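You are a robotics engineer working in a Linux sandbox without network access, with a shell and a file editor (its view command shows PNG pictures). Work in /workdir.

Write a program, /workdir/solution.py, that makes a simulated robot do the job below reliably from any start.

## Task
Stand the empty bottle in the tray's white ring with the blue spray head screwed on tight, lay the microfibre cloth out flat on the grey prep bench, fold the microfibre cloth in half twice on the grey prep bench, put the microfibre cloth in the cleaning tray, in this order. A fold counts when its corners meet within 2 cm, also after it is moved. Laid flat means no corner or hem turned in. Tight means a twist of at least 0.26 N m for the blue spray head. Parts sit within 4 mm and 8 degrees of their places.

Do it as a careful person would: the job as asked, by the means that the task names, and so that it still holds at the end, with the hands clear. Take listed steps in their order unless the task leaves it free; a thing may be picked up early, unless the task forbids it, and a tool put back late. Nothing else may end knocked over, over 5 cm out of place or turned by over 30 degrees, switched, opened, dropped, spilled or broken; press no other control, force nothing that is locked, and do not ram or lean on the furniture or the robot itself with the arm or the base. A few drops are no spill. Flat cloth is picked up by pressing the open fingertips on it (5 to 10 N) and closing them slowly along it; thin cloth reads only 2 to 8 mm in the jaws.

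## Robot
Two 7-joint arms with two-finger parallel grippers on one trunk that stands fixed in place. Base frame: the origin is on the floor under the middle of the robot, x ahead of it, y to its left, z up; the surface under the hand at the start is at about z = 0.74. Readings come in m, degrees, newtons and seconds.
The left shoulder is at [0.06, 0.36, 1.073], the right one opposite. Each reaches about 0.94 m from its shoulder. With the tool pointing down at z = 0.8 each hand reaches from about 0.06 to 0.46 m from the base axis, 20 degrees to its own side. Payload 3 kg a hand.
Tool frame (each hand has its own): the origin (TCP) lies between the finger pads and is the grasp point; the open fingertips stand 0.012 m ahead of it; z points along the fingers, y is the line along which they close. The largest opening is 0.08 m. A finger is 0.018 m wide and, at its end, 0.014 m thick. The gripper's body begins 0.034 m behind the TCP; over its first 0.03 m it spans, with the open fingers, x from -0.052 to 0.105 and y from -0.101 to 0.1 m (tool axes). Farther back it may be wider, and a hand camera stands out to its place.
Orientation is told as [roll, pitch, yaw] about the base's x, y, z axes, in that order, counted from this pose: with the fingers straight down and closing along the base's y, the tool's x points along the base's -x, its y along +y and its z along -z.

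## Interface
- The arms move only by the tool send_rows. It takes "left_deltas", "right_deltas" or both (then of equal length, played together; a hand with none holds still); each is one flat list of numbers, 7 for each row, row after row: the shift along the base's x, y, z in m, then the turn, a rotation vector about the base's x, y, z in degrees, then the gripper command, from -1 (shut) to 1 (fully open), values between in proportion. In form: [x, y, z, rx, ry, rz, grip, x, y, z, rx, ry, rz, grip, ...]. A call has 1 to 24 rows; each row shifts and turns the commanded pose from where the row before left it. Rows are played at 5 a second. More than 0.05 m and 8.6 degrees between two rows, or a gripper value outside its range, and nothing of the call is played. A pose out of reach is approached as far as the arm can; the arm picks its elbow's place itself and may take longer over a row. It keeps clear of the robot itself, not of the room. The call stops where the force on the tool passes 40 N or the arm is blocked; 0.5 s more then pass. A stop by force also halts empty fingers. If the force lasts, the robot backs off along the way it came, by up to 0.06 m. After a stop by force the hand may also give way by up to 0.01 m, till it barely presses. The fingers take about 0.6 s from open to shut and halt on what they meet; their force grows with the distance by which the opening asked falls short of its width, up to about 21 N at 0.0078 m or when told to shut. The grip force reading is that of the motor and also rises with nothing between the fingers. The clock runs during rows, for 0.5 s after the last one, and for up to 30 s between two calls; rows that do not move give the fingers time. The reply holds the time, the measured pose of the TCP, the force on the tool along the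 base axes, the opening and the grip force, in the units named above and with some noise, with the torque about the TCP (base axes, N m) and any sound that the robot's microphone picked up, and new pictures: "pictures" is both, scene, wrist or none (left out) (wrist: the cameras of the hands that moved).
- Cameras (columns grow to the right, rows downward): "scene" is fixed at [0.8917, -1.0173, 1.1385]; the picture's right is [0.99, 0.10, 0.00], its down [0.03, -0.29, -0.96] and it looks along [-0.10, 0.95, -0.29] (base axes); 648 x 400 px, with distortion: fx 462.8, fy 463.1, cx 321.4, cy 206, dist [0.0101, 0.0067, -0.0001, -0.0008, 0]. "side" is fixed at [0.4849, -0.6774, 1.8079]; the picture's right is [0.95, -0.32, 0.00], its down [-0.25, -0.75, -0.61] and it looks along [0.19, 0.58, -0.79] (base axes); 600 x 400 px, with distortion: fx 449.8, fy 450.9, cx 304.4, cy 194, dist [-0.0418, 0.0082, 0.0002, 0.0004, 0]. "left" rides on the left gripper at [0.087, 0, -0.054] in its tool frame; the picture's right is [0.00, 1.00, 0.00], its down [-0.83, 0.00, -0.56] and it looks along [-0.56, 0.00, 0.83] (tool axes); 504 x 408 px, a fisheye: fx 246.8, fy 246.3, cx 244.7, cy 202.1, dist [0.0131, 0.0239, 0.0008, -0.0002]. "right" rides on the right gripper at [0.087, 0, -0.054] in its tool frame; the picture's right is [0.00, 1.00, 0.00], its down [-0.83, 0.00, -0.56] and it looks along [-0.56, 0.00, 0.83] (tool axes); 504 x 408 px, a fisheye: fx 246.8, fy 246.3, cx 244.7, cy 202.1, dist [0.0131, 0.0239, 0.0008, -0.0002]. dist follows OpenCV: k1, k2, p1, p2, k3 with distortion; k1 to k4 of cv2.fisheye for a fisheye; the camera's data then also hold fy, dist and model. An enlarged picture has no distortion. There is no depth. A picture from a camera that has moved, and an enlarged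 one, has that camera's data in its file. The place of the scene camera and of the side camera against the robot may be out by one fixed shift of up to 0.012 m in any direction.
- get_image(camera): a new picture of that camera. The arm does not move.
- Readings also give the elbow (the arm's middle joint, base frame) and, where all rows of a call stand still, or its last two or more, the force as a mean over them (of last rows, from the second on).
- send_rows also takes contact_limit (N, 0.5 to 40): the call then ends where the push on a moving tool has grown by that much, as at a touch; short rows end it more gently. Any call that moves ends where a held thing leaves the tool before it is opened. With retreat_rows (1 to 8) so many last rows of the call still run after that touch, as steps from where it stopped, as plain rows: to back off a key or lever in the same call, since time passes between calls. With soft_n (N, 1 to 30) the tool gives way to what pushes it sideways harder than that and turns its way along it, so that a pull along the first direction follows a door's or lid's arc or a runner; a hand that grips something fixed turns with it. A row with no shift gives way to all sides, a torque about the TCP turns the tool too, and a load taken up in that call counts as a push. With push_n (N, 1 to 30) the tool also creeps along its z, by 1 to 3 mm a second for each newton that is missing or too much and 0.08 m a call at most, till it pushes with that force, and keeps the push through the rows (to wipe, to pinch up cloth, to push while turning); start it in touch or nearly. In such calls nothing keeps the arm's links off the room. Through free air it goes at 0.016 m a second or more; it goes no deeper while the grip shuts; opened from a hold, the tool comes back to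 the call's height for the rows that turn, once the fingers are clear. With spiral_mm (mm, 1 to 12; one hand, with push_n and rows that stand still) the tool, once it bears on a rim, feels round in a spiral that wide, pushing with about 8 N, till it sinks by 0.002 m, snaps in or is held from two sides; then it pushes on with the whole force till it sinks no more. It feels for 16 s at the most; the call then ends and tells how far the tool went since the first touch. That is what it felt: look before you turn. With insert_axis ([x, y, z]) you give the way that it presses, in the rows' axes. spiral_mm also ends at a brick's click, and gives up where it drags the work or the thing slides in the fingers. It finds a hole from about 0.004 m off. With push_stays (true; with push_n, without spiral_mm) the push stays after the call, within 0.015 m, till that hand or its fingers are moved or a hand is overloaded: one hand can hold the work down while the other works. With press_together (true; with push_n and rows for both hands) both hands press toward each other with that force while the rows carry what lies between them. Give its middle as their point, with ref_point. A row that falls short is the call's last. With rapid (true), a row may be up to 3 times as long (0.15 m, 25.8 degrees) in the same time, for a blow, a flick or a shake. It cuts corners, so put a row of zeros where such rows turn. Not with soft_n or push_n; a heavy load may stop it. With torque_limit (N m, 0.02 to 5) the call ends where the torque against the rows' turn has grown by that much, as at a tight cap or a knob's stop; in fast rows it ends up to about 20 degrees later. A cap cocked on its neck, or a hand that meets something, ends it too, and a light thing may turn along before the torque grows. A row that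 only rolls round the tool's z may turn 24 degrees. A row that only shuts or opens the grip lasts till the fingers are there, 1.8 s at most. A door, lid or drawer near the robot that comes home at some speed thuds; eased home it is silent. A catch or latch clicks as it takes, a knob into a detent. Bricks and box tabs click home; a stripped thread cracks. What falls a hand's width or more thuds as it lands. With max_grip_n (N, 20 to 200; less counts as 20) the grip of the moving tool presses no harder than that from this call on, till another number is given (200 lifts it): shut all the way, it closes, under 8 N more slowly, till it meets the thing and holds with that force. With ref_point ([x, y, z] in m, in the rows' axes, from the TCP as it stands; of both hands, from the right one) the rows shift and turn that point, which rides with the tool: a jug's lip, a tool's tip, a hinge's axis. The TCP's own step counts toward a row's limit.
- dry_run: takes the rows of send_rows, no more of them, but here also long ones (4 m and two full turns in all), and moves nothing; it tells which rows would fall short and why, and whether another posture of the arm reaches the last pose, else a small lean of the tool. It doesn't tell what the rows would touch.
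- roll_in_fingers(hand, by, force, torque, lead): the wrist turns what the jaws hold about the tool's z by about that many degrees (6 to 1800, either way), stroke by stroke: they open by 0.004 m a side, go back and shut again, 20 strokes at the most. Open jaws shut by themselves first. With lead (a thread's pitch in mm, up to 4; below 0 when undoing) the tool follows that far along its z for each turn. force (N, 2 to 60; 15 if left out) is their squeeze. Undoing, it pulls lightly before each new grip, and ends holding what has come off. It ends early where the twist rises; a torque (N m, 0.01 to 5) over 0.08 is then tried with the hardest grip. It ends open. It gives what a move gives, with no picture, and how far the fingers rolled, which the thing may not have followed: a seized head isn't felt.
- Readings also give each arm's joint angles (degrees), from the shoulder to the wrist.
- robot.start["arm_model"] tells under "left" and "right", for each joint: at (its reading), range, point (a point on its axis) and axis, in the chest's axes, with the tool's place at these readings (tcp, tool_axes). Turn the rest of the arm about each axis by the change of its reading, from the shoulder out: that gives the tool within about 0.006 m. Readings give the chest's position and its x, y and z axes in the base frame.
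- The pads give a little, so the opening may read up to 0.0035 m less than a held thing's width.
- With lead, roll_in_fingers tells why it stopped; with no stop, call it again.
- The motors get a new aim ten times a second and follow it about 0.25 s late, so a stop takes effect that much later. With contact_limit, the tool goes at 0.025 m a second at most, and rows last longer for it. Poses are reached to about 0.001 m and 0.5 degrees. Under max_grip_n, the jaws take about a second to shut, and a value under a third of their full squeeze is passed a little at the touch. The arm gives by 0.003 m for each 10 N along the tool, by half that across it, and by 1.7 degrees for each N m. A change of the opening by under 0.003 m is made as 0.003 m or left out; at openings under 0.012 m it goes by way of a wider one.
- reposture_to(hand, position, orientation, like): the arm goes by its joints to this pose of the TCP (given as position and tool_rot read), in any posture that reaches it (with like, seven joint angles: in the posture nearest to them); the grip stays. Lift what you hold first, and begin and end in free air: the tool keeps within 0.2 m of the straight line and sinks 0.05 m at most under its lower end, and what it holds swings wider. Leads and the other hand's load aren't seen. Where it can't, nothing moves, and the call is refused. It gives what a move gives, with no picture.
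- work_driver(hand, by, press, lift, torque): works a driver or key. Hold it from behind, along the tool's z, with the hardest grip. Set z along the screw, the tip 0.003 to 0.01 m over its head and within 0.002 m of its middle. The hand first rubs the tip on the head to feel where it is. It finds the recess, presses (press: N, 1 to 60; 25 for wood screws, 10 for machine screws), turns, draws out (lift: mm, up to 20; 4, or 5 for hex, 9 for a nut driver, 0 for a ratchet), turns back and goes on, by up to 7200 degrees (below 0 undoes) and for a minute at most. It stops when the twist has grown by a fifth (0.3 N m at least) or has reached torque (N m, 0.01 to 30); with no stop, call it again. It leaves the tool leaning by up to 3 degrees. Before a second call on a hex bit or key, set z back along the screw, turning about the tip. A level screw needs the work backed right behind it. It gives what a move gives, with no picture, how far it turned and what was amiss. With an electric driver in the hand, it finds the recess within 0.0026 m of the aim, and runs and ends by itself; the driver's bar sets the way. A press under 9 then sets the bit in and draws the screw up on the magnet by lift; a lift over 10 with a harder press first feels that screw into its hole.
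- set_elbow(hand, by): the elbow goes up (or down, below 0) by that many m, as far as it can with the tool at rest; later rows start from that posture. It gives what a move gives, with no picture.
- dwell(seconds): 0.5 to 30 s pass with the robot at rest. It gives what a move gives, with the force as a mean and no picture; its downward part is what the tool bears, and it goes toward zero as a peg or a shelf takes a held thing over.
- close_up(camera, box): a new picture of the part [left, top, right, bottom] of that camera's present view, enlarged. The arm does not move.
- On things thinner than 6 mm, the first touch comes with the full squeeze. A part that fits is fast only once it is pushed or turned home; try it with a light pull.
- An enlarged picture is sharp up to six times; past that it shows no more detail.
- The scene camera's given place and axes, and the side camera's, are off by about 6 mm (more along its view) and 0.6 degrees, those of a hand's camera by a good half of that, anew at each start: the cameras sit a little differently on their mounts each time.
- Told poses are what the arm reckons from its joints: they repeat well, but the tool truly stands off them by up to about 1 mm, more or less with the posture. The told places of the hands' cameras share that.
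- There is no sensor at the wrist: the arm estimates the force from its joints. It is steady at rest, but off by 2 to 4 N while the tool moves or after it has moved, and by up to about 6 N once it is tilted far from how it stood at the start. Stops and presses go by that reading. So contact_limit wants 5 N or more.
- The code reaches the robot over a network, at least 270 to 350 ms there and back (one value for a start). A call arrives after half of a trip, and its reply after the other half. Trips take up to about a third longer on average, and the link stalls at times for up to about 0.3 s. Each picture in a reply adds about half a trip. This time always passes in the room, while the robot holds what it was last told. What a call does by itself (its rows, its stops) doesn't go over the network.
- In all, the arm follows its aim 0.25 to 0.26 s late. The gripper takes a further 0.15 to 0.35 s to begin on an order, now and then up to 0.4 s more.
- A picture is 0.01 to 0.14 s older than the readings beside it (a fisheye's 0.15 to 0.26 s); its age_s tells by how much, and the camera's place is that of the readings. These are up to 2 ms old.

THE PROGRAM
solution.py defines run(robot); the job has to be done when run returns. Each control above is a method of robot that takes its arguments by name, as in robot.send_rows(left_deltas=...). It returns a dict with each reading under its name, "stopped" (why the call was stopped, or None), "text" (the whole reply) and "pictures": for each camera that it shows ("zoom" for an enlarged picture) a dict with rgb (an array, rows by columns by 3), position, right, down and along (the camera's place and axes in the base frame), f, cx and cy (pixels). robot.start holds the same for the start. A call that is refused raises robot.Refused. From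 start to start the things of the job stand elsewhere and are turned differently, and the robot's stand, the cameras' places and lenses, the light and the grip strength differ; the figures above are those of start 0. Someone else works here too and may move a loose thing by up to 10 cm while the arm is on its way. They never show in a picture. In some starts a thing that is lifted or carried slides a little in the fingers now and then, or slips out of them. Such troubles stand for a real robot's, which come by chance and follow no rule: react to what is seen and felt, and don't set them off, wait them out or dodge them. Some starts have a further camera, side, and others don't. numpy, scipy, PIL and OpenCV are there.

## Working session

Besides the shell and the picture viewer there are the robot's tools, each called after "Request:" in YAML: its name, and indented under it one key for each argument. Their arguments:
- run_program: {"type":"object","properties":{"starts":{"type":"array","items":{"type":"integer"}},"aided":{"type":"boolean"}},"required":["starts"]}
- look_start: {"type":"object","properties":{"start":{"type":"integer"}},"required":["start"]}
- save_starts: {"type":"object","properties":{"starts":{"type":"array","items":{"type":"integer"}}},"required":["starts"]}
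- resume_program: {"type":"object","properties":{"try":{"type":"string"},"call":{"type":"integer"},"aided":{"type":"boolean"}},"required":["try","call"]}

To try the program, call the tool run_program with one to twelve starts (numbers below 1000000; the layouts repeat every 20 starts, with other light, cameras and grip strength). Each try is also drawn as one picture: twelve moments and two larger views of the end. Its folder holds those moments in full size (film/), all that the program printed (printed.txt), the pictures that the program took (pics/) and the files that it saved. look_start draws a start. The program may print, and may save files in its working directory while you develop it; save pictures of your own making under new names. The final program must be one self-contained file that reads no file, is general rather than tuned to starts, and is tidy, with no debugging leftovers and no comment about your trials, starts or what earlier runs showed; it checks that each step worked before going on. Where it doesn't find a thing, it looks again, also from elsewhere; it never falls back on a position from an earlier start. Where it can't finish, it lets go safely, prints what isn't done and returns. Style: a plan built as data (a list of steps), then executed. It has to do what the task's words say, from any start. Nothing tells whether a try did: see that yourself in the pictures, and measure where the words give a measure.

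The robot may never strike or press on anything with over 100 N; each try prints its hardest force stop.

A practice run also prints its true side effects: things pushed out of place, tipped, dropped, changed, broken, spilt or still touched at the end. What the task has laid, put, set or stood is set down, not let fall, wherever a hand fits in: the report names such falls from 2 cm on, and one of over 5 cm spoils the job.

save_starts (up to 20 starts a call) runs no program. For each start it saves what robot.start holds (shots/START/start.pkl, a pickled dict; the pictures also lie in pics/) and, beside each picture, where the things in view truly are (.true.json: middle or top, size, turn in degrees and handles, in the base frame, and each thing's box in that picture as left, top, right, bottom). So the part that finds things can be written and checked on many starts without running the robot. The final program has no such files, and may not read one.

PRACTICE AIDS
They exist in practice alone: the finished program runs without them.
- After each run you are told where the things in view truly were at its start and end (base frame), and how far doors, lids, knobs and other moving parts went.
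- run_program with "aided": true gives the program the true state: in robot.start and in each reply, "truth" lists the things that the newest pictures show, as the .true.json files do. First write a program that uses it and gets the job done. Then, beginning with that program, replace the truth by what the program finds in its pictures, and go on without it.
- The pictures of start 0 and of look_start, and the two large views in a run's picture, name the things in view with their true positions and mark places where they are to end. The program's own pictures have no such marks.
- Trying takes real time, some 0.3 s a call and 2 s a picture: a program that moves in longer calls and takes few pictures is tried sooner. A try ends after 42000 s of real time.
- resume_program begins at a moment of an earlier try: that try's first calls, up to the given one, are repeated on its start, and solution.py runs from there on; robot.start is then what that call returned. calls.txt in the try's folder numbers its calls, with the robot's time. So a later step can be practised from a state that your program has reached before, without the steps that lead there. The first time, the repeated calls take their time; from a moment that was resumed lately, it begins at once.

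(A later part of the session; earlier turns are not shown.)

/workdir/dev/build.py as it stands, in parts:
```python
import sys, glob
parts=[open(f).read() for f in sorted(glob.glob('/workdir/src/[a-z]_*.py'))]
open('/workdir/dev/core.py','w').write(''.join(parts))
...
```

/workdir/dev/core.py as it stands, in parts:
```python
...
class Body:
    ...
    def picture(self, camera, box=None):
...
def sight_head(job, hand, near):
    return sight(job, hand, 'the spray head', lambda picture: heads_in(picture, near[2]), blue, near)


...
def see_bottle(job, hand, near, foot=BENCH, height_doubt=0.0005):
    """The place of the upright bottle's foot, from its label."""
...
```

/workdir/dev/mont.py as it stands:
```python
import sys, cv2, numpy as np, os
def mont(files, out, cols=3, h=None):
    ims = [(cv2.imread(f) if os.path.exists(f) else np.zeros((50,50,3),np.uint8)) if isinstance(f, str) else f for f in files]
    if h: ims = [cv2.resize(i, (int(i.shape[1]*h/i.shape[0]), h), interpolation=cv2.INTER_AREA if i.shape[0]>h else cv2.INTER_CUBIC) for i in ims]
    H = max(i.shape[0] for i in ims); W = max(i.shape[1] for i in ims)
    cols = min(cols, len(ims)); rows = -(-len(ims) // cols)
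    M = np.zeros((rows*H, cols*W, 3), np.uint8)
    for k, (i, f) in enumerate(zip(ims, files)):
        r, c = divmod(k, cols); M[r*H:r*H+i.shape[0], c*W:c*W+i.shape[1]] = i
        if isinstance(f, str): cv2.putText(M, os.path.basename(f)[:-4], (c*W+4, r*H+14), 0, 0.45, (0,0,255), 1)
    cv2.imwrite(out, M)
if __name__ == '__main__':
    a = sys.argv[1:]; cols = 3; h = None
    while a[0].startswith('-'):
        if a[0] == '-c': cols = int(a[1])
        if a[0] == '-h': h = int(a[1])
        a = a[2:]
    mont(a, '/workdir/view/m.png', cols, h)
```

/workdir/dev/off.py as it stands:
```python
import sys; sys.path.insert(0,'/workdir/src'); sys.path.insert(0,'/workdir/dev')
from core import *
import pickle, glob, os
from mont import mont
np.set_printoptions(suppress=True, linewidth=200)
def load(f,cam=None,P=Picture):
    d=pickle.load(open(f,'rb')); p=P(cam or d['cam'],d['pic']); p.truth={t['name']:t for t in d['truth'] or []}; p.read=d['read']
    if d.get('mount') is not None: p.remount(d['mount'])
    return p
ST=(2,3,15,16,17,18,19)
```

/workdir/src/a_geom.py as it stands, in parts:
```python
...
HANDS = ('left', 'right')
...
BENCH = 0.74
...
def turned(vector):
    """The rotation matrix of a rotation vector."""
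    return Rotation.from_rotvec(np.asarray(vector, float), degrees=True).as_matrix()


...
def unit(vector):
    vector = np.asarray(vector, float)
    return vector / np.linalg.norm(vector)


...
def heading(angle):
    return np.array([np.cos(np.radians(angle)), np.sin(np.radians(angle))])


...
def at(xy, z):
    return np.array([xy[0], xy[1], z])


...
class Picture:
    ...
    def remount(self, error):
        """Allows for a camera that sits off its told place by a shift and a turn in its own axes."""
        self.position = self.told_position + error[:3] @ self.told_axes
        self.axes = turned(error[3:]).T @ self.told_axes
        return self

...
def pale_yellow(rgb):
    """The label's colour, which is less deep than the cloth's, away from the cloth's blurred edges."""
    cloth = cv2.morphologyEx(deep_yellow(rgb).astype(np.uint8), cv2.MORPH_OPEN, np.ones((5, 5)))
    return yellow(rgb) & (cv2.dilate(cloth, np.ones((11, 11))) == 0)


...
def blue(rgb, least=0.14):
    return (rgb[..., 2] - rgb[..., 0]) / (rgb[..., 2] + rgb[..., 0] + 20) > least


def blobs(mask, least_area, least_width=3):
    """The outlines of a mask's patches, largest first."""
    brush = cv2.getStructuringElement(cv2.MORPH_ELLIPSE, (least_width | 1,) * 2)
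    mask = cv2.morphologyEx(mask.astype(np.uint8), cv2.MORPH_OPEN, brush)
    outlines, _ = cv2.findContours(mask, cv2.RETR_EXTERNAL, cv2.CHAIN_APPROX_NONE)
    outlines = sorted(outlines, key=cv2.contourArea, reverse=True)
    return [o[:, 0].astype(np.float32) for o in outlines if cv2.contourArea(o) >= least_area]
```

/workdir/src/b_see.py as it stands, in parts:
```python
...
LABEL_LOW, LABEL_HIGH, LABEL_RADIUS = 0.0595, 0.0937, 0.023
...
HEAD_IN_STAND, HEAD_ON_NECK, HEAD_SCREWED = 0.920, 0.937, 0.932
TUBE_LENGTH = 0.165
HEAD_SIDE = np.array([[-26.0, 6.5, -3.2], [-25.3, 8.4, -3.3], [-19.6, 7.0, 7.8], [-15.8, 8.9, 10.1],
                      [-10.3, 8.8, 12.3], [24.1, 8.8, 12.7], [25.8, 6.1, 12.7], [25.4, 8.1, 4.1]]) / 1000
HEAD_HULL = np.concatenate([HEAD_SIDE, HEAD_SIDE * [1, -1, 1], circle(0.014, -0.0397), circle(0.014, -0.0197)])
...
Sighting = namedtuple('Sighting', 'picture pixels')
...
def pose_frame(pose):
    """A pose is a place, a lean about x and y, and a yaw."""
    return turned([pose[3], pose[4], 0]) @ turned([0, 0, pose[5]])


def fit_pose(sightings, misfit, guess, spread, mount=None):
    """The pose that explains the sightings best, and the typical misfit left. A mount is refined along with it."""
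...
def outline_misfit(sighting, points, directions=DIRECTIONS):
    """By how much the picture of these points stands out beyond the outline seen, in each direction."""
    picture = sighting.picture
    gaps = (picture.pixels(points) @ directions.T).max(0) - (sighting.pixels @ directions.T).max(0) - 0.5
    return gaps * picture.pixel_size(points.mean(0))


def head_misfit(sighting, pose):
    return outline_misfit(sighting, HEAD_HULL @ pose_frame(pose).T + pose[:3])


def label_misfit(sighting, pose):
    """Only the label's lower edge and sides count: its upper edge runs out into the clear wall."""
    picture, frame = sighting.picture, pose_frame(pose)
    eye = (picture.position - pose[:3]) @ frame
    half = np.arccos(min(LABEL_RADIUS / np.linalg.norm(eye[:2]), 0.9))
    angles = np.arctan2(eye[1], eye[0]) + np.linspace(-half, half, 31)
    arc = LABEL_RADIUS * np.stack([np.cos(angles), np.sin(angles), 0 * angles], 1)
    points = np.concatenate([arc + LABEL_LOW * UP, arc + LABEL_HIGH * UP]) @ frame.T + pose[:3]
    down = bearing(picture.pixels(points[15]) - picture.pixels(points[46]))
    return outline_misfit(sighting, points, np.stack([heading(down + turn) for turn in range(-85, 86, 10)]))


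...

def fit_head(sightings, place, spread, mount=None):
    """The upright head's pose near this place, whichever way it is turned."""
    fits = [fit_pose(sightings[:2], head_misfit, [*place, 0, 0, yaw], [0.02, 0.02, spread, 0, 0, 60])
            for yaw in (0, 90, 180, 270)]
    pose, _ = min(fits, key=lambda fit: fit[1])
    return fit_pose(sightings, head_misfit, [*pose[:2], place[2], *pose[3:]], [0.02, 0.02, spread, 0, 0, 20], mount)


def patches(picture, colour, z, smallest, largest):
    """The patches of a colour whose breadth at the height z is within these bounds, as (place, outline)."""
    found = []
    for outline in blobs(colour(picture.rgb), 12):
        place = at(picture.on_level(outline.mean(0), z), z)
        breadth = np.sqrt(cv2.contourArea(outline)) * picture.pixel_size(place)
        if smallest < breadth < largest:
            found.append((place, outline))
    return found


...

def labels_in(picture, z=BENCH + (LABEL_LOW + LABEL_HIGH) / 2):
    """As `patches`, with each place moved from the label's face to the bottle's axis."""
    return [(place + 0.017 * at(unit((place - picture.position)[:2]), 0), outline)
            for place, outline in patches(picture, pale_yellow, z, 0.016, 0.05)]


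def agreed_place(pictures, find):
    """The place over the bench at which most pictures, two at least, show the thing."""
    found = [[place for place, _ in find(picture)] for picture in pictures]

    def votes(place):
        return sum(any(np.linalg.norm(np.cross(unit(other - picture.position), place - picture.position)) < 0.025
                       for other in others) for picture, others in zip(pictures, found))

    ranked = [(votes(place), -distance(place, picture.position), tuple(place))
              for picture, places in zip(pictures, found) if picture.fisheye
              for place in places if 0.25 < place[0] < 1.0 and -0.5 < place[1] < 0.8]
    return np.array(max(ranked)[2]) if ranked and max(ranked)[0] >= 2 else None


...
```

Request:
run_program:
  starts: [2,8,9,19,4,13]
  aided: true

```text
start 2: the program ran to its end; ended at 151 s after 94 calls; force stops 0; side effects: none; picture: runs/025_start2/film.png
truly, at the start (base frame, m): empty spray bottle middle [0.721, 0.084, 0.822], turned -57.0 degrees; blue spray head middle [0.739, -0.025, 0.844], turned -77.0 degrees; microfibre cloth middle [0.529, -0.143, 0.761], its own corners [[0.486, -0.037, 0.747], [0.507, -0.18, 0.742], [0.487, -0.129, 0.804], [0.608, -0.043, 0.742]], 30% lying open; grey prep bench top [0.765, 0.2, 0.74], turned -90.0 degrees; kit tray top [0.543, 0.51, 0.744], turned -90.0 degrees; new spray trigger middle [0.734, -0.007, 0.902], turned to -0.0 degrees (shut 0.0, open 22.0); steel stand middle [0.74, -0.031, 0.816], turned -77.0 degrees; cleaning tray middle [0.575, 0.51, 0.753], turned -90.0 degrees
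truly, at the end (base frame, m): empty spray bottle middle [0.641, 0.085, 0.822], turned -54.0 degrees; blue spray head middle [0.739, -0.024, 0.856], turned -76.0 degrees; microfibre cloth middle [0.529, -0.143, 0.761], its own corners [[0.486, -0.037, 0.747], [0.507, -0.18, 0.742], [0.487, -0.129, 0.804], [0.608, -0.043, 0.742]], 30% lying open; grey prep bench top [0.765, 0.2, 0.74], turned -90.0 degrees; kit tray top [0.543, 0.51, 0.744], turned -90.0 degrees; new spray trigger middle [0.737, -0.002, 0.913], turned to -0.0 degrees (shut 0.0, open 22.0); steel stand middle [0.74, -0.031, 0.816], turned -77.0 degrees; cleaning tray middle [0.575, 0.51, 0.753], turned -90.0 degrees
truly, parts that move: new spray trigger turns from 0 (shut) to 22 (open) degrees: -0 at the start, -0 to -0 on the way, -0 at the end
Could not set the spray head on the bottle: stopped in row 6 (right hand): the held thing left the tool; the commanded pose is now the measured one
Could not find the bottle and the spray head: the pictures of the spray head disagree
Could not find the bottle and the spray head: a pose is out of reach
Could not find the bottle and the spray head: a pose is out of reach
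Could not find the bottle and the spray head: the pictures of the spray head disagree
Not done: find the bottle and the spray head; hold the bottle; set the spray head on the bottle; screw the spray head tight; stand the bottle in the ring; lay the cloth out flat; fold the cloth in half; fold the cloth in half again; put the cloth in the tray; take the hands clear

start 8: the program ran to its end; ended at 240 s after 149 calls; force stops 0; side effects: none; picture: runs/025_start8/film.png
truly, at the start (base frame, m): empty spray bottle middle [0.532, -0.016, 0.822], turned -99.0 degrees; blue spray head middle [0.542, -0.103, 0.844], turned -84.0 degrees; microfibre cloth middle [0.379, -0.193, 0.761], its own corners [[0.336, -0.087, 0.747], [0.357, -0.23, 0.742], [0.337, -0.179, 0.804], [0.458, -0.093, 0.742]], 30% lying open; grey prep bench top [0.615, 0.15, 0.74], turned -90.0 degrees; kit tray top [0.393, 0.46, 0.744], turned -90.0 degrees; new spray trigger middle [0.54, -0.084, 0.902], turned to -0.0 degrees (shut 0.0, open 22.0); steel stand middle [0.543, -0.109, 0.816], turned -84.0 degrees
truly, at the end (base frame, m): empty spray bottle middle [0.532, 0.421, 0.826], turned -5.0 degrees; blue spray head middle [0.538, 0.421, 0.86], turned -180.0 degrees; microfibre cloth middle [0.379, -0.193, 0.761], its own corners [[0.336, -0.087, 0.747], [0.357, -0.23, 0.742], [0.337, -0.179, 0.804], [0.458, -0.093, 0.742]], 30% lying open; grey prep bench top [0.615, 0.15, 0.74], turned -90.0 degrees; kit tray top [0.393, 0.46, 0.744], turned -90.0 degrees; new spray trigger middle [0.557, 0.421, 0.918], turned to -0.0 degrees (shut 0.0, open 22.0); cleaning tray middle [0.425, 0.46, 0.753], turned -90.0 degrees; steel stand middle [0.543, -0.109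, 0.816], turned -84.0 degrees
truly, parts that move: new spray trigger turns from 0 (shut) to 22 (open) degrees: -0 at the start, -0 to -0 on the way, -0 at the end
Could not stand the bottle in the ring: the bottle is not where it was
Could not stand the bottle in the ring: the bottle is not where it was
Could not stand the bottle in the ring: the bottle is not where it was
Could not stand the bottle in the ring: the bottle is not where it was
Not done: stand the bottle in the ring; lay the cloth out flat; fold the cloth in half; fold the cloth in half again; put the cloth in the tray; take the hands clear

start 9: the program ran to its end; ended at 226 s after 135 calls; force stops 0; side effects: none; picture: runs/025_start9/film.png
truly, at the start (base frame, m): empty spray bottle middle [0.56, -0.019, 0.822], turned -94.0 degrees; blue spray head middle [0.52, -0.12, 0.844], turned -72.0 degrees; microfibre cloth middle [0.379, -0.243, 0.761], its own corners [[0.336, -0.137, 0.747], [0.357, -0.28, 0.742], [0.337, -0.229, 0.804], [0.458, -0.143, 0.742]], 30% lying open; grey prep bench top [0.615, 0.1, 0.74], turned -90.0 degrees; kit tray top [0.393, 0.41, 0.744], turned -90.0 degrees; new spray trigger middle [0.514, -0.102, 0.902], turned to -0.0 degrees (shut 0.0, open 22.0); steel stand middle [0.522, -0.126, 0.816], turned -72.0 degrees; cleaning tray middle [0.425, 0.41, 0.753], turned -90.0 degrees
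truly, at the end (base frame, m): empty spray bottle middle [0.531, 0.37, 0.826], turned 68.0 degrees; blue spray head middle [0.525, 0.37, 0.86], turned 0.0 degrees; microfibre cloth middle [0.379, -0.243, 0.761], its own corners [[0.336, -0.137, 0.747], [0.357, -0.28, 0.742], [0.337, -0.229, 0.804], [0.458, -0.143, 0.742]], 30% lying open; grey prep bench top [0.615, 0.1, 0.74], turned -90.0 degrees; kit tray top [0.393, 0.41, 0.744], turned -90.0 degrees; new spray trigger middle [0.506, 0.37, 0.918], turned to -0.0 degrees (shut 0.0, open 22.0); cleaning tray middle [0.425, 0.41, 0.753], turned -90.0 degrees; steel stand middle [0.522, -0.126, 0.816], turned -72.0 degrees
truly, parts that move: new spray trigger turns from 0 (shut) to 22 (open) degrees: -0 at the start, -0 to -0 on the way, -0 at the end
Could not stand the bottle in the ring: the spray head does not stand upright
Could not stand the bottle in the ring: the bottle is not where it was
Could not stand the bottle in the ring: the bottle is not where it was
Could not stand the bottle in the ring: the bottle is not where it was
Not done: stand the bottle in the ring; lay the cloth out flat; fold the cloth in half; fold the cloth in half again; put the cloth in the tray; take the hands clear

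start 19: the program ran to its end; ended at 263 s after 167 calls; force stops 0; side effects: none; picture: runs/025_start19/film.png
truly, at the start (base frame, m): empty spray bottle middle [0.592, 0.142, 0.822], turned -110.0 degrees; blue spray head middle [0.574, 0.029, 0.844], turned -121.0 degrees; microfibre cloth middle [0.429, -0.093, 0.761], its own corners [[0.386, 0.013, 0.747], [0.407, -0.13, 0.742], [0.387, -0.079, 0.804], [0.508, 0.007, 0.742]], 30% lying open; grey prep bench top [0.665, 0.25, 0.74], turned -90.0 degrees; kit tray top [0.443, 0.56, 0.744], turned -90.0 degrees; new spray trigger middle [0.584, 0.045, 0.902], turned to -0.0 degrees (shut 0.0, open 22.0); steel stand middle [0.571, 0.024, 0.816], turned -121.0 degrees
truly, at the end (base frame, m): empty spray bottle middle [0.583, 0.52, 0.826], turned -18.0 degrees; blue spray head middle [0.589, 0.52, 0.86], turned -180.0 degrees; microfibre cloth middle [0.429, -0.093, 0.761], its own corners [[0.386, 0.013, 0.747], [0.407, -0.13, 0.742], [0.387, -0.079, 0.804], [0.508, 0.007, 0.742]], 30% lying open; grey prep bench top [0.665, 0.25, 0.74], turned -90.0 degrees; kit tray top [0.443, 0.56, 0.744], turned -90.0 degrees; new spray trigger middle [0.608, 0.52, 0.918], turned to -0.0 degrees (shut 0.0, open 22.0); cleaning tray middle [0.475, 0.56, 0.753], turned -90.0 degrees
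truly, parts that move: new spray trigger turns from 0 (shut) to 22 (open) degrees: -0 at the start, -0 to -0 on the way, -0 at the end
Could not stand the bottle in the ring: the bottle is not where it was
Could not stand the bottle in the ring: the bottle is not where it was
Could not stand the bottle in the ring: the bottle is not where it was
Could not stand the bottle in the ring: the bottle is not where it was
Not done: stand the bottle in the ring; lay the cloth out flat; fold the cloth in half; fold the cloth in half again; put the cloth in the tray; take the hands clear

start 4: the program ran to its end; ended at 205 s after 113 calls; force stops 0; side effects: none; picture: runs/025_start4/film.png
truly, at the start (base frame, m): empty spray bottle middle [0.633, 0.015, 0.822], turned -91.0 degrees; blue spray head middle [0.632, -0.105, 0.844], turned -104.0 degrees; microfibre cloth middle [0.429, -0.193, 0.761], its own corners [[0.386, -0.087, 0.747], [0.407, -0.23, 0.742], [0.387, -0.179, 0.804], [0.508, -0.093, 0.742]], 30% lying open; grey prep bench top [0.665, 0.15, 0.74], turned -90.0 degrees; kit tray top [0.443, 0.46, 0.744], turned -90.0 degrees; new spray trigger middle [0.637, -0.086, 0.902], turned to -0.0 degrees (shut 0.0, open 22.0); steel stand middle [0.631, -0.11, 0.816], turned -104.0 degrees; cleaning tray middle [0.475, 0.46, 0.753], turned -90.0 degrees
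truly, at the end (base frame, m): empty spray bottle middle [0.632, 0.013, 0.822], turned -91.0 degrees; blue spray head middle [0.633, 0.019, 0.856], turned -96.0 degrees; microfibre cloth middle [0.429, -0.193, 0.761], its own corners [[0.386, -0.087, 0.747], [0.407, -0.23, 0.742], [0.387, -0.179, 0.804], [0.508, -0.093, 0.742]], 30% lying open; grey prep bench top [0.665, 0.15, 0.74], turned -90.0 degrees; kit tray top [0.443, 0.46, 0.744], turned -90.0 degrees; new spray trigger middle [0.635, 0.038, 0.914], turned to -0.0 degrees (shut 0.0, open 22.0); steel stand middle [0.631, -0.11, 0.816], turned -104.0 degrees
truly, parts that move: new spray trigger turns from 0 (shut) to 22 (open) degrees: -0 at the start, -0 to -0 on the way, -0 at the end
Could not stand the bottle in the ring: the spray head does not stand upright
Could not stand the bottle in the ring: the spray head does not stand upright
Could not stand the bottle in the ring: the spray head does not stand upright
Could not stand the bottle in the ring: the spray head does not stand upright
Not done: stand the bottle in the ring; lay the cloth out flat; fold the cloth in half; fold the cloth in half again; put the cloth in the tray; take the hands clear

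start 13: the program ran to its end; ended at 247 s after 151 calls; force stops 0; side effects: none; picture: runs/025_start13/film.png
truly, at the start (base frame, m): empty spray bottle middle [0.588, -0.02, 0.822], turned -98.0 degrees; blue spray head middle [0.588, -0.13, 0.844], turned -63.0 degrees; microfibre cloth middle [0.429, -0.243, 0.761], its own corners [[0.386, -0.137, 0.747], [0.407, -0.28, 0.742], [0.387, -0.229, 0.804], [0.508, -0.143, 0.742]], 30% lying open; grey prep bench top [0.665, 0.1, 0.74], turned -90.0 degrees; kit tray top [0.443, 0.41, 0.744], turned -90.0 degrees; new spray trigger middle [0.579, -0.113, 0.902], turned to -0.0 degrees (shut 0.0, open 22.0); steel stand middle [0.591, -0.136, 0.816], turned -63.0 degrees; cleaning tray middle [0.475, 0.41, 0.753], turned -90.0 degrees
truly, at the end (base frame, m): empty spray bottle middle [0.58, 0.369, 0.826], turned 54.0 degrees; blue spray head middle [0.574, 0.369, 0.86], turned 0.0 degrees; microfibre cloth middle [0.429, -0.243, 0.761], its own corners [[0.386, -0.137, 0.747], [0.407, -0.28, 0.742], [0.387, -0.229, 0.804], [0.508, -0.143, 0.742]], 30% lying open; grey prep bench top [0.665, 0.1, 0.74], turned -90.0 degrees; kit tray top [0.443, 0.41, 0.744], turned -90.0 degrees; new spray trigger middle [0.555, 0.369, 0.918], turned to -0.0 degrees (shut 0.0, open 22.0); cleaning tray middle [0.475, 0.41, 0.753], turned -90.0 degrees; steel stand middle [0.591, -0.136, 0.816], turned -63.0 degrees
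truly, parts that move: new spray trigger turns from 0 (shut) to 22 (open) degrees: -0 at the start, -0 to -0 on the way, -0 at the end
Could not stand the bottle in the ring: the bottle is not where it was
Could not stand the bottle in the ring: the bottle is not where it was
Could not stand the bottle in the ring: the bottle is not where it was
Could not stand the bottle in the ring: the bottle is not where it was
Not done: stand the bottle in the ring; lay the cloth out flat; fold the cloth in half; fold the cloth in half again; put the cloth in the tray; take the hands clear
```

```bash
cd /workdir; for s in 2; do grep -v PIC runs/025_start$s/log.txt | sed -n '22,42p' | cut -c1-250; done; for s in 4 8 9; do echo; grep -B4 -m1 '!!' runs/025_start$s/log.txt | cut -c1-200; done
```

```text
61 hold_bottle/grip L(722 85 815) y90 w43.7 R(740 -32 1000) y70 w79.9 T-0.21/0.21 b(722 84 822) y-54 t0 h(739 -25 844) y-77 t0
64 hold_bottle L(641 84 815) y90 w43.7 R(740 -32 1000) y70 w79.9 T-0.44/0.12 b(641 84 822) y-54 t0 h(739 -25 844) y-77 t0
== set the spray head on the bottle
66 set_head_on_neck/take_head L(641 84 815) y90 w43.7 R(741 -32 970) y103 w79.9 T-0.33/0.10 b(641 84 822) y-54 t0 h(739 -25 844) y-77 t0
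   > see_head [740.8 -31.3 920.2] [  0.    0.  103.2]
69 set_head_on_neck/take_head L(641 84 815) y90 w43.7 R(741 -32 920) y102 w49.9 T-0.33/0.09 b(641 84 822) y-54 t0 h(739 -25 844) y-77 t0
71 take_head/grip L(641 84 815) y90 w43.7 R(741 -32 920) y102 w18.7 T-0.33/0.09 b(641 84 822) y-54 t0 h(739 -25 844) y-77 t0
   > head_in_hand [ 0.4 -0.6 -0.2] [ 0.   0.2 -0.4]
74 set_head_on_neck L(641 84 815) y90 w43.7 R(740 -32 1030) y102 w0.0 T-0.35/0.14 b(641 84 822) y-54 t0 h(739 -24 856) y-76 t4 stopped in row 6 (right hand): the held thing left the tool; the commanded pose is now the measured one
!! Trouble('stopped in row 6 (right hand): the held thing left the tool; the commanded pose is now the measured one')
77 let_go L(641 84 815) y90 w43.7 R(740 -32 1030) y102 w50.4 T-0.35/0.04 b(641 84 822) y-54 t0 h(739 -24 856) y-76 t4
80 let_go/release_bottle L(641 84 815) y90 w43.7 R(430 -360 1080) y30 w79.9 T-0.43/0.05 b(641 84 822) y-54 t0 h(739 -24 856) y-76 t4
88 let_go/release_bottle L(641 234 1000) y-45 w79.7 R(430 -360 1080) y30 w79.9 T-0.02/0.02 b(641 85 822) y-54 t0 h(739 -24 856) y-76 t4
== find the bottle and the spray head
92 find_parts/search L(419 360 1150) y0 w79.7 R(481 -100 1149) y0 w79.9 T-0.05/-0.10 b(641 85 822) y-54 t0 h(739 -24 856) y-76 t4
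98 find_parts L(449 480 1080) y-30 w79.7 R(734 -27 1040) y-28 w79.9 T0.00/0.06 b(641 85 822) y-54 t0 h(739 -24 856) y-76 t4
104 find_parts L(449 480 1080) y-30 w79.7 R(749 -28 980) y170 w79.9 T-0.02/0.04 b(641 85 822) y-54 t0 h(739 -24 856) y-76 t4
108 find_parts L(449 480 1080) y-29 w79.7 R(735 -23 999) y71 w79.9 T0.00/0.04 b(641 85 822) y-54 t0 h(739 -24 856) y-76 t4
!! Trouble('the pictures of the spray head disagree')
113 let_go L(449 480 1080) y-29 w79.7 R(735 -23 999) y71 w79.9 T-0.01/0.04 b(641 85 822) y-54 t0 h(739 -24 856) y-76 t4
115 let_go L(449 480 1080) y-29 w79.7 R(735 -23 999) y71 w79.9 T-0.01/0.04 b(641 85 822) y-54 t0 h(739 -24 856) y-76 t4

154 PIC 035_sight_head left
   > see_head [632.6  13.  927.7] [ 0.   0.  83.7]
158 stand_in_ring/take_head L(632 12 978) y-96 w79.9 R(430 -360 1080) y30 w79.9 T-0.07/-0.17 b(632 13 822) y-91 t0 h(633 19 856) y-96 t0
158 PIC 037_sight_head left
!! Trouble('the spray head does not stand upright')

150 stand_in_ring L(532 420 967) y0 w19.1 R(430 -360 1080) y30 w80.0 T-0.06/-0.13 b(531 420 861) y-5 t0 h(537 420 894) y-180 t0
150 PIC 039_sight_ring left
   > fit_ring [531.9 499.6]
150 PIC 041_see_bottle left
!! Trouble('the bottle is not where it was')

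133 PIC 035_sight_head left
   > see_head [560.4 -18.9 928.4] [ 0.   0.  20.2]
137 stand_in_ring/take_head L(561 -19 979) y-159 w80.0 R(430 -360 1080) y30 w79.6 T0.10/-0.21 b(559 -20 822) y-92 t0 h(565 -18 856) y-160 t0
137 PIC 037_sight_head left
!! Trouble('the spray head does not stand upright')
```

```bash
cd /workdir; cat > /tmp/t.py <<'E'
import sys; sys.path.insert(0,'/workdir/dev')
from off import *
ims=[]
for f in ['runs/025_start4/038_sight_head.pkl','runs/025_start9/038_sight_head.pkl','runs/025_start8/041_see_bottle.pkl','runs/025_start19/041_see_bottle.pkl','runs/025_start13/041_see_bottle.pkl']+sorted(glob.glob('runs/025_start2/03[7-9]*.pkl'))+sorted(glob.glob('runs/025_start2/04[0-1]*.pkl')):
    if not os.path.exists(f): print('no',f); continue
    p=load(f)
    im=np.clip(p.rgb,0,255).astype(np.uint8)[:,:,::-1].copy()
    for o in (blobs(pale_yellow(p.rgb),12) if 'bottle' in f else blobs(blue(p.rgb),100,5)):
        cv2.polylines(im,[o.astype(np.int32)],True,(0,0,255),1)
        if 'bottle' in f: print(f,cv2.contourArea(o))
    ims.append(im)
mont(ims,'/workdir/view/m.png',5,340)
E
python /tmp/t.py
```

```text
runs/025_start8/041_see_bottle.pkl 212.0
runs/025_start8/041_see_bottle.pkl 115.0
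runs/025_start19/041_see_bottle.pkl 126.0
runs/025_start19/041_see_bottle.pkl 75.5
no runs/025_start13/041_see_bottle.pkl
```

View /workdir/view/m.png

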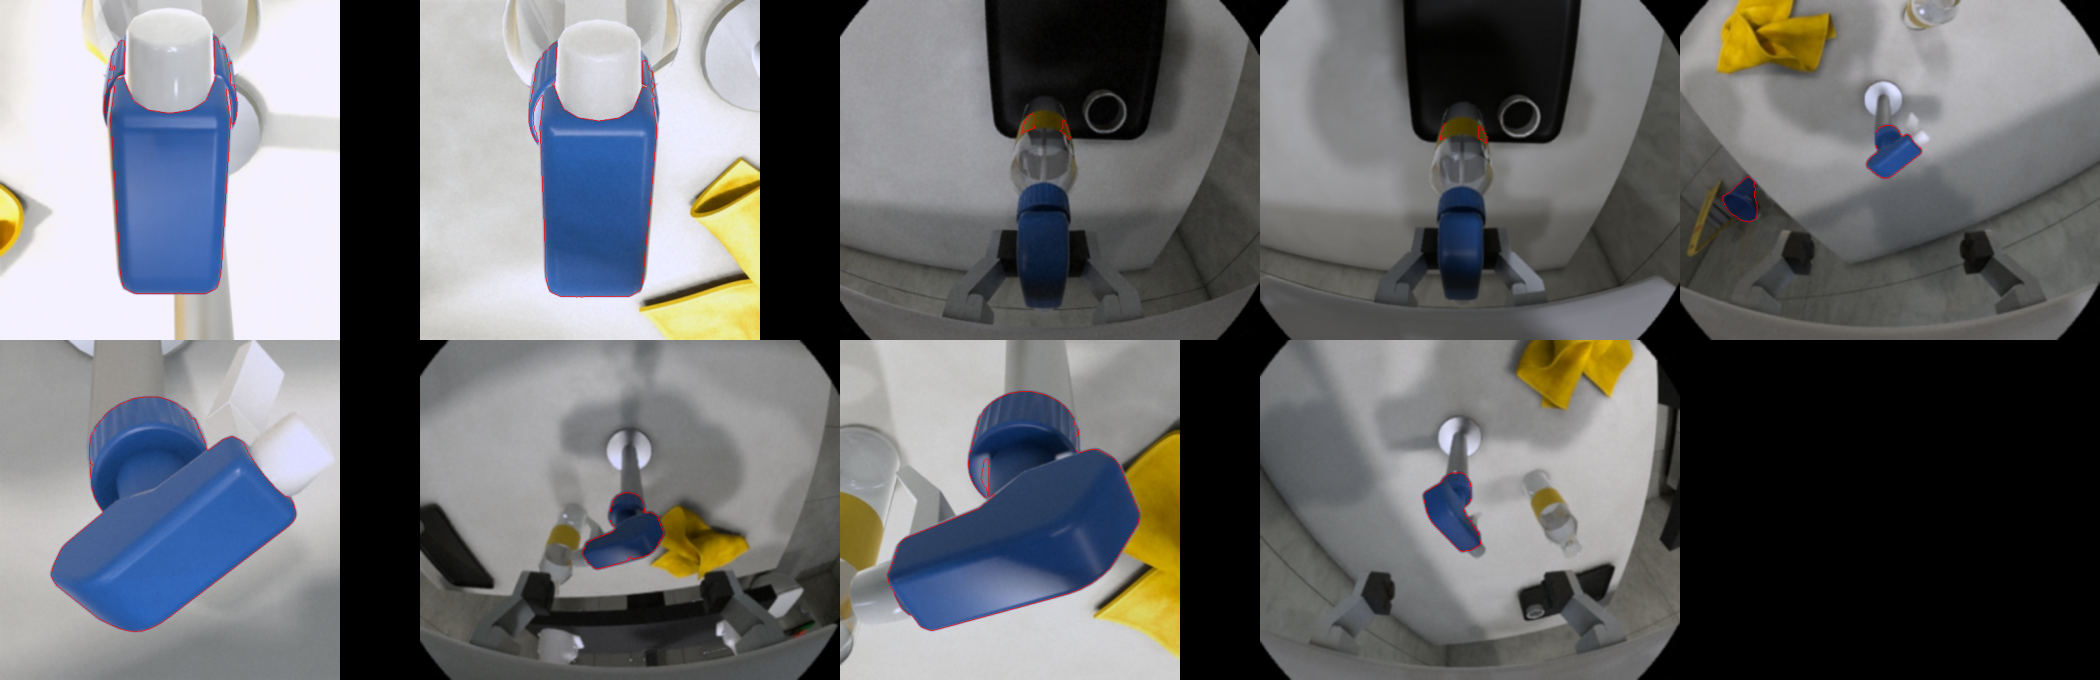

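```bash
cd /workdir; cat > /tmp/t.py <<'E'
import sys; sys.path.insert(0,'/workdir/dev')
from off import *
for d in sorted(glob.glob('/workdir/runs/025_start*')):
    m={}
    for f in sorted(glob.glob(d+'/0[0-3]*.pkl'))[:32]:
        x=pickle.load(open(f,'rb'))
        if x['mount'] is not None: m[x['cam']]=x['mount']
    print(d[-8:],*[f"{h} {np.round(m[h][:3]*1000,1)} {np.round(m[h][3:],2)}" for h in HANDS])
E
python /tmp/t.py; grep -B2 'out of reach' runs/025_start2/log.txt | cut -c1-420 | head -8; grep -h 'see_head' runs/025_start*/log.txt | awk '{print $5}' | tr '\n' ' '
```

```text
_start13 left [-2.9 -0.5  5.4] [-0.22  0.1   0.12] right [-6.6 -0.4 -5.4] [ 0.22 -0.01  0.21]
_start19 left [ 2.3 -2.5 -3.9] [ 0.07  0.07 -0.01] right [0.9 1.  3. ] [0.22 0.2  0.05]
5_start2 left [2.4 0.5 6.7] [0.05 0.11 0.03] right [-2.5 -1.6  0.9] [-0.02  0.19  0.18]
5_start4 left [-0.9 -0.3  3.4] [-0.33  0.22  0.2 ] right [-0.2  1.3 -8.4] [ 0.12 -0.02 -0.02]
5_start8 left [-0.2 -0.1  7.8] [ 0.04 -0.09 -0.05] right [ 2.9 -2.3  1.3] [ 0.2  -0.21 -0.27]
5_start9 left [-1.6  0.6  3. ] [-0.08 -0.07 -0.01] right [0.9 0.6 5. ] [0.01 0.06 0.03]
115 let_go L(449 480 1080) y-29 w79.7 R(735 -23 999) y71 w79.9 T-0.01/0.04 b(641 85 822) y-54 t0 h(739 -24 856) y-76 t4
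== find the bottle and the spray head
116 find_parts/search L(449 480 1150) y-30 w79.7 R(735 -24 1140) y71 w79.9 T-0.08/-0.19 b(641 85 822) y-54 t0 h(739 -24 856) y-76 t4 right hand out of reach, approached as far as the arm can: row 3 (row 3: the arm is stretched; short by 0.009 m and 0.0 degrees)
!! Trouble('a pose is out of reach')
--
121 let_go L(449 480 1150) y-30 w79.7 R(734 -24 1140) y71 w79.9 T-0.03/-0.12 b(641 85 822) y-54 t0 h(739 -24 856) y-76 t4
== find the bottle and the spray head
122 find_parts/search L(449 480 1150) y-30 w79.7 R(734 -25 1143) y71 w79.9 T-0.03/-0.07 b(641 85 822) y-54 t0 h(739 -24 856) y-76 t4 right hand out of reach, approached as far as the arm can: row 1 (row 1: the arm is stretched; short by 0.007 m and 0.0 degrees)
-136. 937.2] 928.5] 926.6] 932.2] 931.4] 932.3] 931.5] 932.1] 931. 920. 927.5] 927.3] 931.5] 931.9] 931.6] 931.9] 931.9] 932.1] 920.2] -110.9 927.7] 927.8] 924.4] 927.7] 927.8] -108.8 928.3] 928.3] 932.3] 932.4] 932.3] 932.6] 932.4] 932.3] -125.4 928.4] 928.5] 926.2] 931.9] 931.3] 931.8] 931.3] 
```

```bash
cd /workdir; cat > dev/ed.py <<'E'
A,B,C,D,E_,F=['/workdir/src/'+n for n in ('a_geom.py','b_see.py','c_body.py','d_bottle.py','e_cloth.py','f_plan.py')]
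def sub(path, old, new, count=1):
    s=open(path).read(); assert old in s, (path, old[:70]); open(path,'w').write(s.replace(old,new,count))
def between(path, start, end, new):
    s=open(path).read(); a=s.index(start); b=s.index(end,a+1) if end else len(s); open(path,'w').write(s[:a]+new+s[b:])
E
python - <<'E'
import sys; sys.path.insert(0,'dev')
from ed import *
between(B,'def head_misfit','def label_misfit','''def head_misfit(sighting, pose):
    """The parts of the collar that lie behind the white nozzle and trigger are left out."""
    frame = pose_frame(pose)
    sights = (sighting.picture.position - pose[:3]) @ frame - HEAD_HULL
    crossing = HEAD_HULL + sights * (NOZZLE_X - HEAD_HULL[:, :1]) / np.maximum(sights[:, :1], 1e-6)
    hidden = (HEAD_HULL[:, 2] < -0.01) & (np.abs(crossing[:, 1]) < NOZZLE_RADIUS) & (crossing[:, 2] < 0.014)
    return outline_misfit(sighting, HEAD_HULL[~hidden] @ frame.T + pose[:3])


''')
sub(B,"TUBE_LENGTH = 0.165\n","TUBE_LENGTH, NOZZLE_X, NOZZLE_RADIUS = 0.165, 0.033, 0.007\n")
between(B,'def fit_head','def patches','''def fit_head(sightings, guess, height_doubt, lean_doubt, mount=None):
    """The pose of the standing head near this guess, whichever way it is turned."""
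    spread = [0.02, 0.02, height_doubt, lean_doubt, lean_doubt]
    fits = [fit_pose(sightings[:2], head_misfit, [*guess[:5], yaw], spread + [60]) for yaw in (0, 90, 180, 270)]
    pose, _ = min(fits, key=lambda fit: fit[1])
    return fit_pose(sightings, head_misfit, [*pose[:2], *guess[2:5], pose[5]], spread + [20], mount)


''')
between(B,'def labels_in','def agreed_place','''def labels_in(picture, z=BENCH + (LABEL_LOW + LABEL_HIGH) / 2, colour=pale_yellow):
    """As `patches`, with each place moved from the label's face to the bottle's axis."""
    return [(place + 0.017 * at(unit((place - picture.position)[:2]), 0), outline)
            for place, outline in patches(picture, colour, z, 0.016, 0.05)]


''')
E
python dev/build.py; cat > /tmp/t.py <<'E'
import sys; sys.path.insert(0,'/workdir/dev')
from off import *
import core
def sg(f):
    p=load(f); return Sighting(p,blobs(blue(p.rgb),2000,11)[0])
def truth(p):
    t=p.truth['blue spray head']; y=t['yaw']+180
    return np.array([*(np.array(t['centre'][:2])+0.006*heading(y)*-1*-1*-1),t['centre'][2]+0.076,0,0,y])
for R in (0.006,0.007,0.008,0.009):
  core.NOZZLE_RADIUS=R
  for f in ['runs/025_start4/038_sight_head.pkl','runs/025_start9/038_sight_head.pkl']:
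    s=sg(f); b=s.picture.truth['empty spray bottle']['centre']
    pose,lo=fit_head([s],[b[0]+.003,b[1],0.932,0,0],0.003,0)
    print(R,f[-28:],np.round((pose[:2]-b[:2])*1000,1),np.round(pose[2]*1000,1),np.round(pose[3:],1),s.picture.truth['blue spray head']['yaw'],round(lo*1000,2))
core.NOZZLE_RADIUS=0.007
fs=[f for f in sorted(glob.glob('runs/025_start2/*sight_head.pkl')) if not load(f).fisheye]
print(fs)
for k in (4,7):
  ss=[sg(f) for f in fs[k:k+3]]
  for hd,ld in((0.008,3),(0.008,5)):
    pose,lo=fit_head(ss,[0.74,-0.03,0.92,0,0],hd,ld); print(np.round(pose[:3]*1000,1),np.round(pose[3:],1),lo*1000)
ss=[sg(f) for f in fs[:3]]
for s in ss: s.picture.remount(pickle.load(open(fs[4],'rb'))['mount'])
pose,lo=fit_head(ss,[0.74,-0.03,0.92,0,0],0.008,3); print('first',np.round(pose[:3]*1000,1),np.round(pose[3:],1),lo*1000)
print(load(fs[5]).truth['blue spray head'])
for d in (8,19,13,9):
  for f in sorted(glob.glob('runs/025_start%d/*see_bottle.pkl'%d))[6:8]:
    p=load(f); print(f,[(np.round(a*1000),cv2.contourArea(o)) for a,o in labels_in(p,0.779+0.0766,yellow)],p.read['left_position'])
E
python /tmp/t.py
```

```text
0.006 25_start4/038_sight_head.pkl [-0.  -3.2] 925.2 [ 0.  0. 81.] -96.0 0.9
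0.006 25_start9/038_sight_head.pkl [-0.6  0.1] 927.3 [ 0.   0.  21.5] -160.0 0.64
0.007 25_start4/038_sight_head.pkl [-0.1 -2.2] 925.9 [ 0.   0.  81.9] -96.0 0.82
0.007 25_start9/038_sight_head.pkl [-0.   0.3] 927.7 [ 0.   0.  21.4] -160.0 1.02
0.008 25_start4/038_sight_head.pkl [-0.2 -0.4] 927.4 [ 0.   0.  83.3] -96.0 1.04
0.008 25_start9/038_sight_head.pkl [0.3 0. ] 927.9 [ 0.   0.  18.7] -160.0 0.47
0.009 25_start4/038_sight_head.pkl [-0.5 -0.8] 927.4 [ 0.   0.  85.7] -96.0 0.54
0.009 25_start9/038_sight_head.pkl [1.4 0.3] 928.7 [ 0.   0.  18.2] -160.0 0.65
['runs/025_start2/018_sight_head.pkl', 'runs/025_start2/020_sight_head.pkl', 'runs/025_start2/022_sight_head.pkl', 'runs/025_start2/030_sight_head.pkl', 'runs/025_start2/038_sight_head.pkl', 'runs/025_start2/040_sight_head.pkl', 'runs/025_start2/042_sight_head.pkl', 'runs/025_start2/048_sight_head.pkl', 'runs/025_start2/050_sight_head.pkl', 'runs/025_start2/052_sight_head.pkl']
[744.9 -25.6 932.5] [ -3.8   2.4 104.2] 0.26090350353091646
[744.9 -25.6 932.5] [ -3.8   2.4 104.2] 0.27152729878919407
[744.9 -25.7 932.5] [ -3.5   2.4 104.2] 0.24225844597362922
[744.9 -25.7 932.5] [ -3.6   2.4 104.3] 0.2425324102756034
first [741.1 -31.6 920.1] [  0.1  -0.1 102.9] 0.17129645080410583
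{'name': 'blue spray head', 'centre': [0.739, -0.024, 0.856], 'size': [0.064, 0.028, 0.178], 'yaw': -76.0, 'tilt': 4, 'foot_top_z': [0.765, 0.947]}
runs/025_start8/041_see_bottle.pkl [(array([529., 421., 856.]), 980.0)] [0.5316, 0.4195, 0.967]
runs/025_start8/052_see_bottle.pkl [(array([532., 422., 856.]), 957.0)] [0.5328, 0.4195, 0.9705]
runs/025_start19/041_see_bottle.pkl [(array([577., 523., 856.]), 957.0)] [0.5809, 0.521, 0.966]
runs/025_start19/056_see_bottle.pkl [(array([580., 521., 856.]), 898.5)] [0.5812, 0.52, 0.97]
runs/025_start13/043_see_bottle.pkl [(array([581., 370., 856.]), 1079.5)] [0.5843, 0.3697, 0.9649]
runs/025_start13/054_see_bottle.pkl [(array([582., 370., 856.]), 1099.5)] [0.5831, 0.3687, 0.9699]
runs/025_start9/045_see_bottle.pkl [(array([531., 372., 856.]), 1031.0)] [0.534, 0.3713, 0.9648]
runs/025_start9/056_see_bottle.pkl [(array([532., 373., 856.]), 1041.0)] [0.5328, 0.3707, 0.9689]
```

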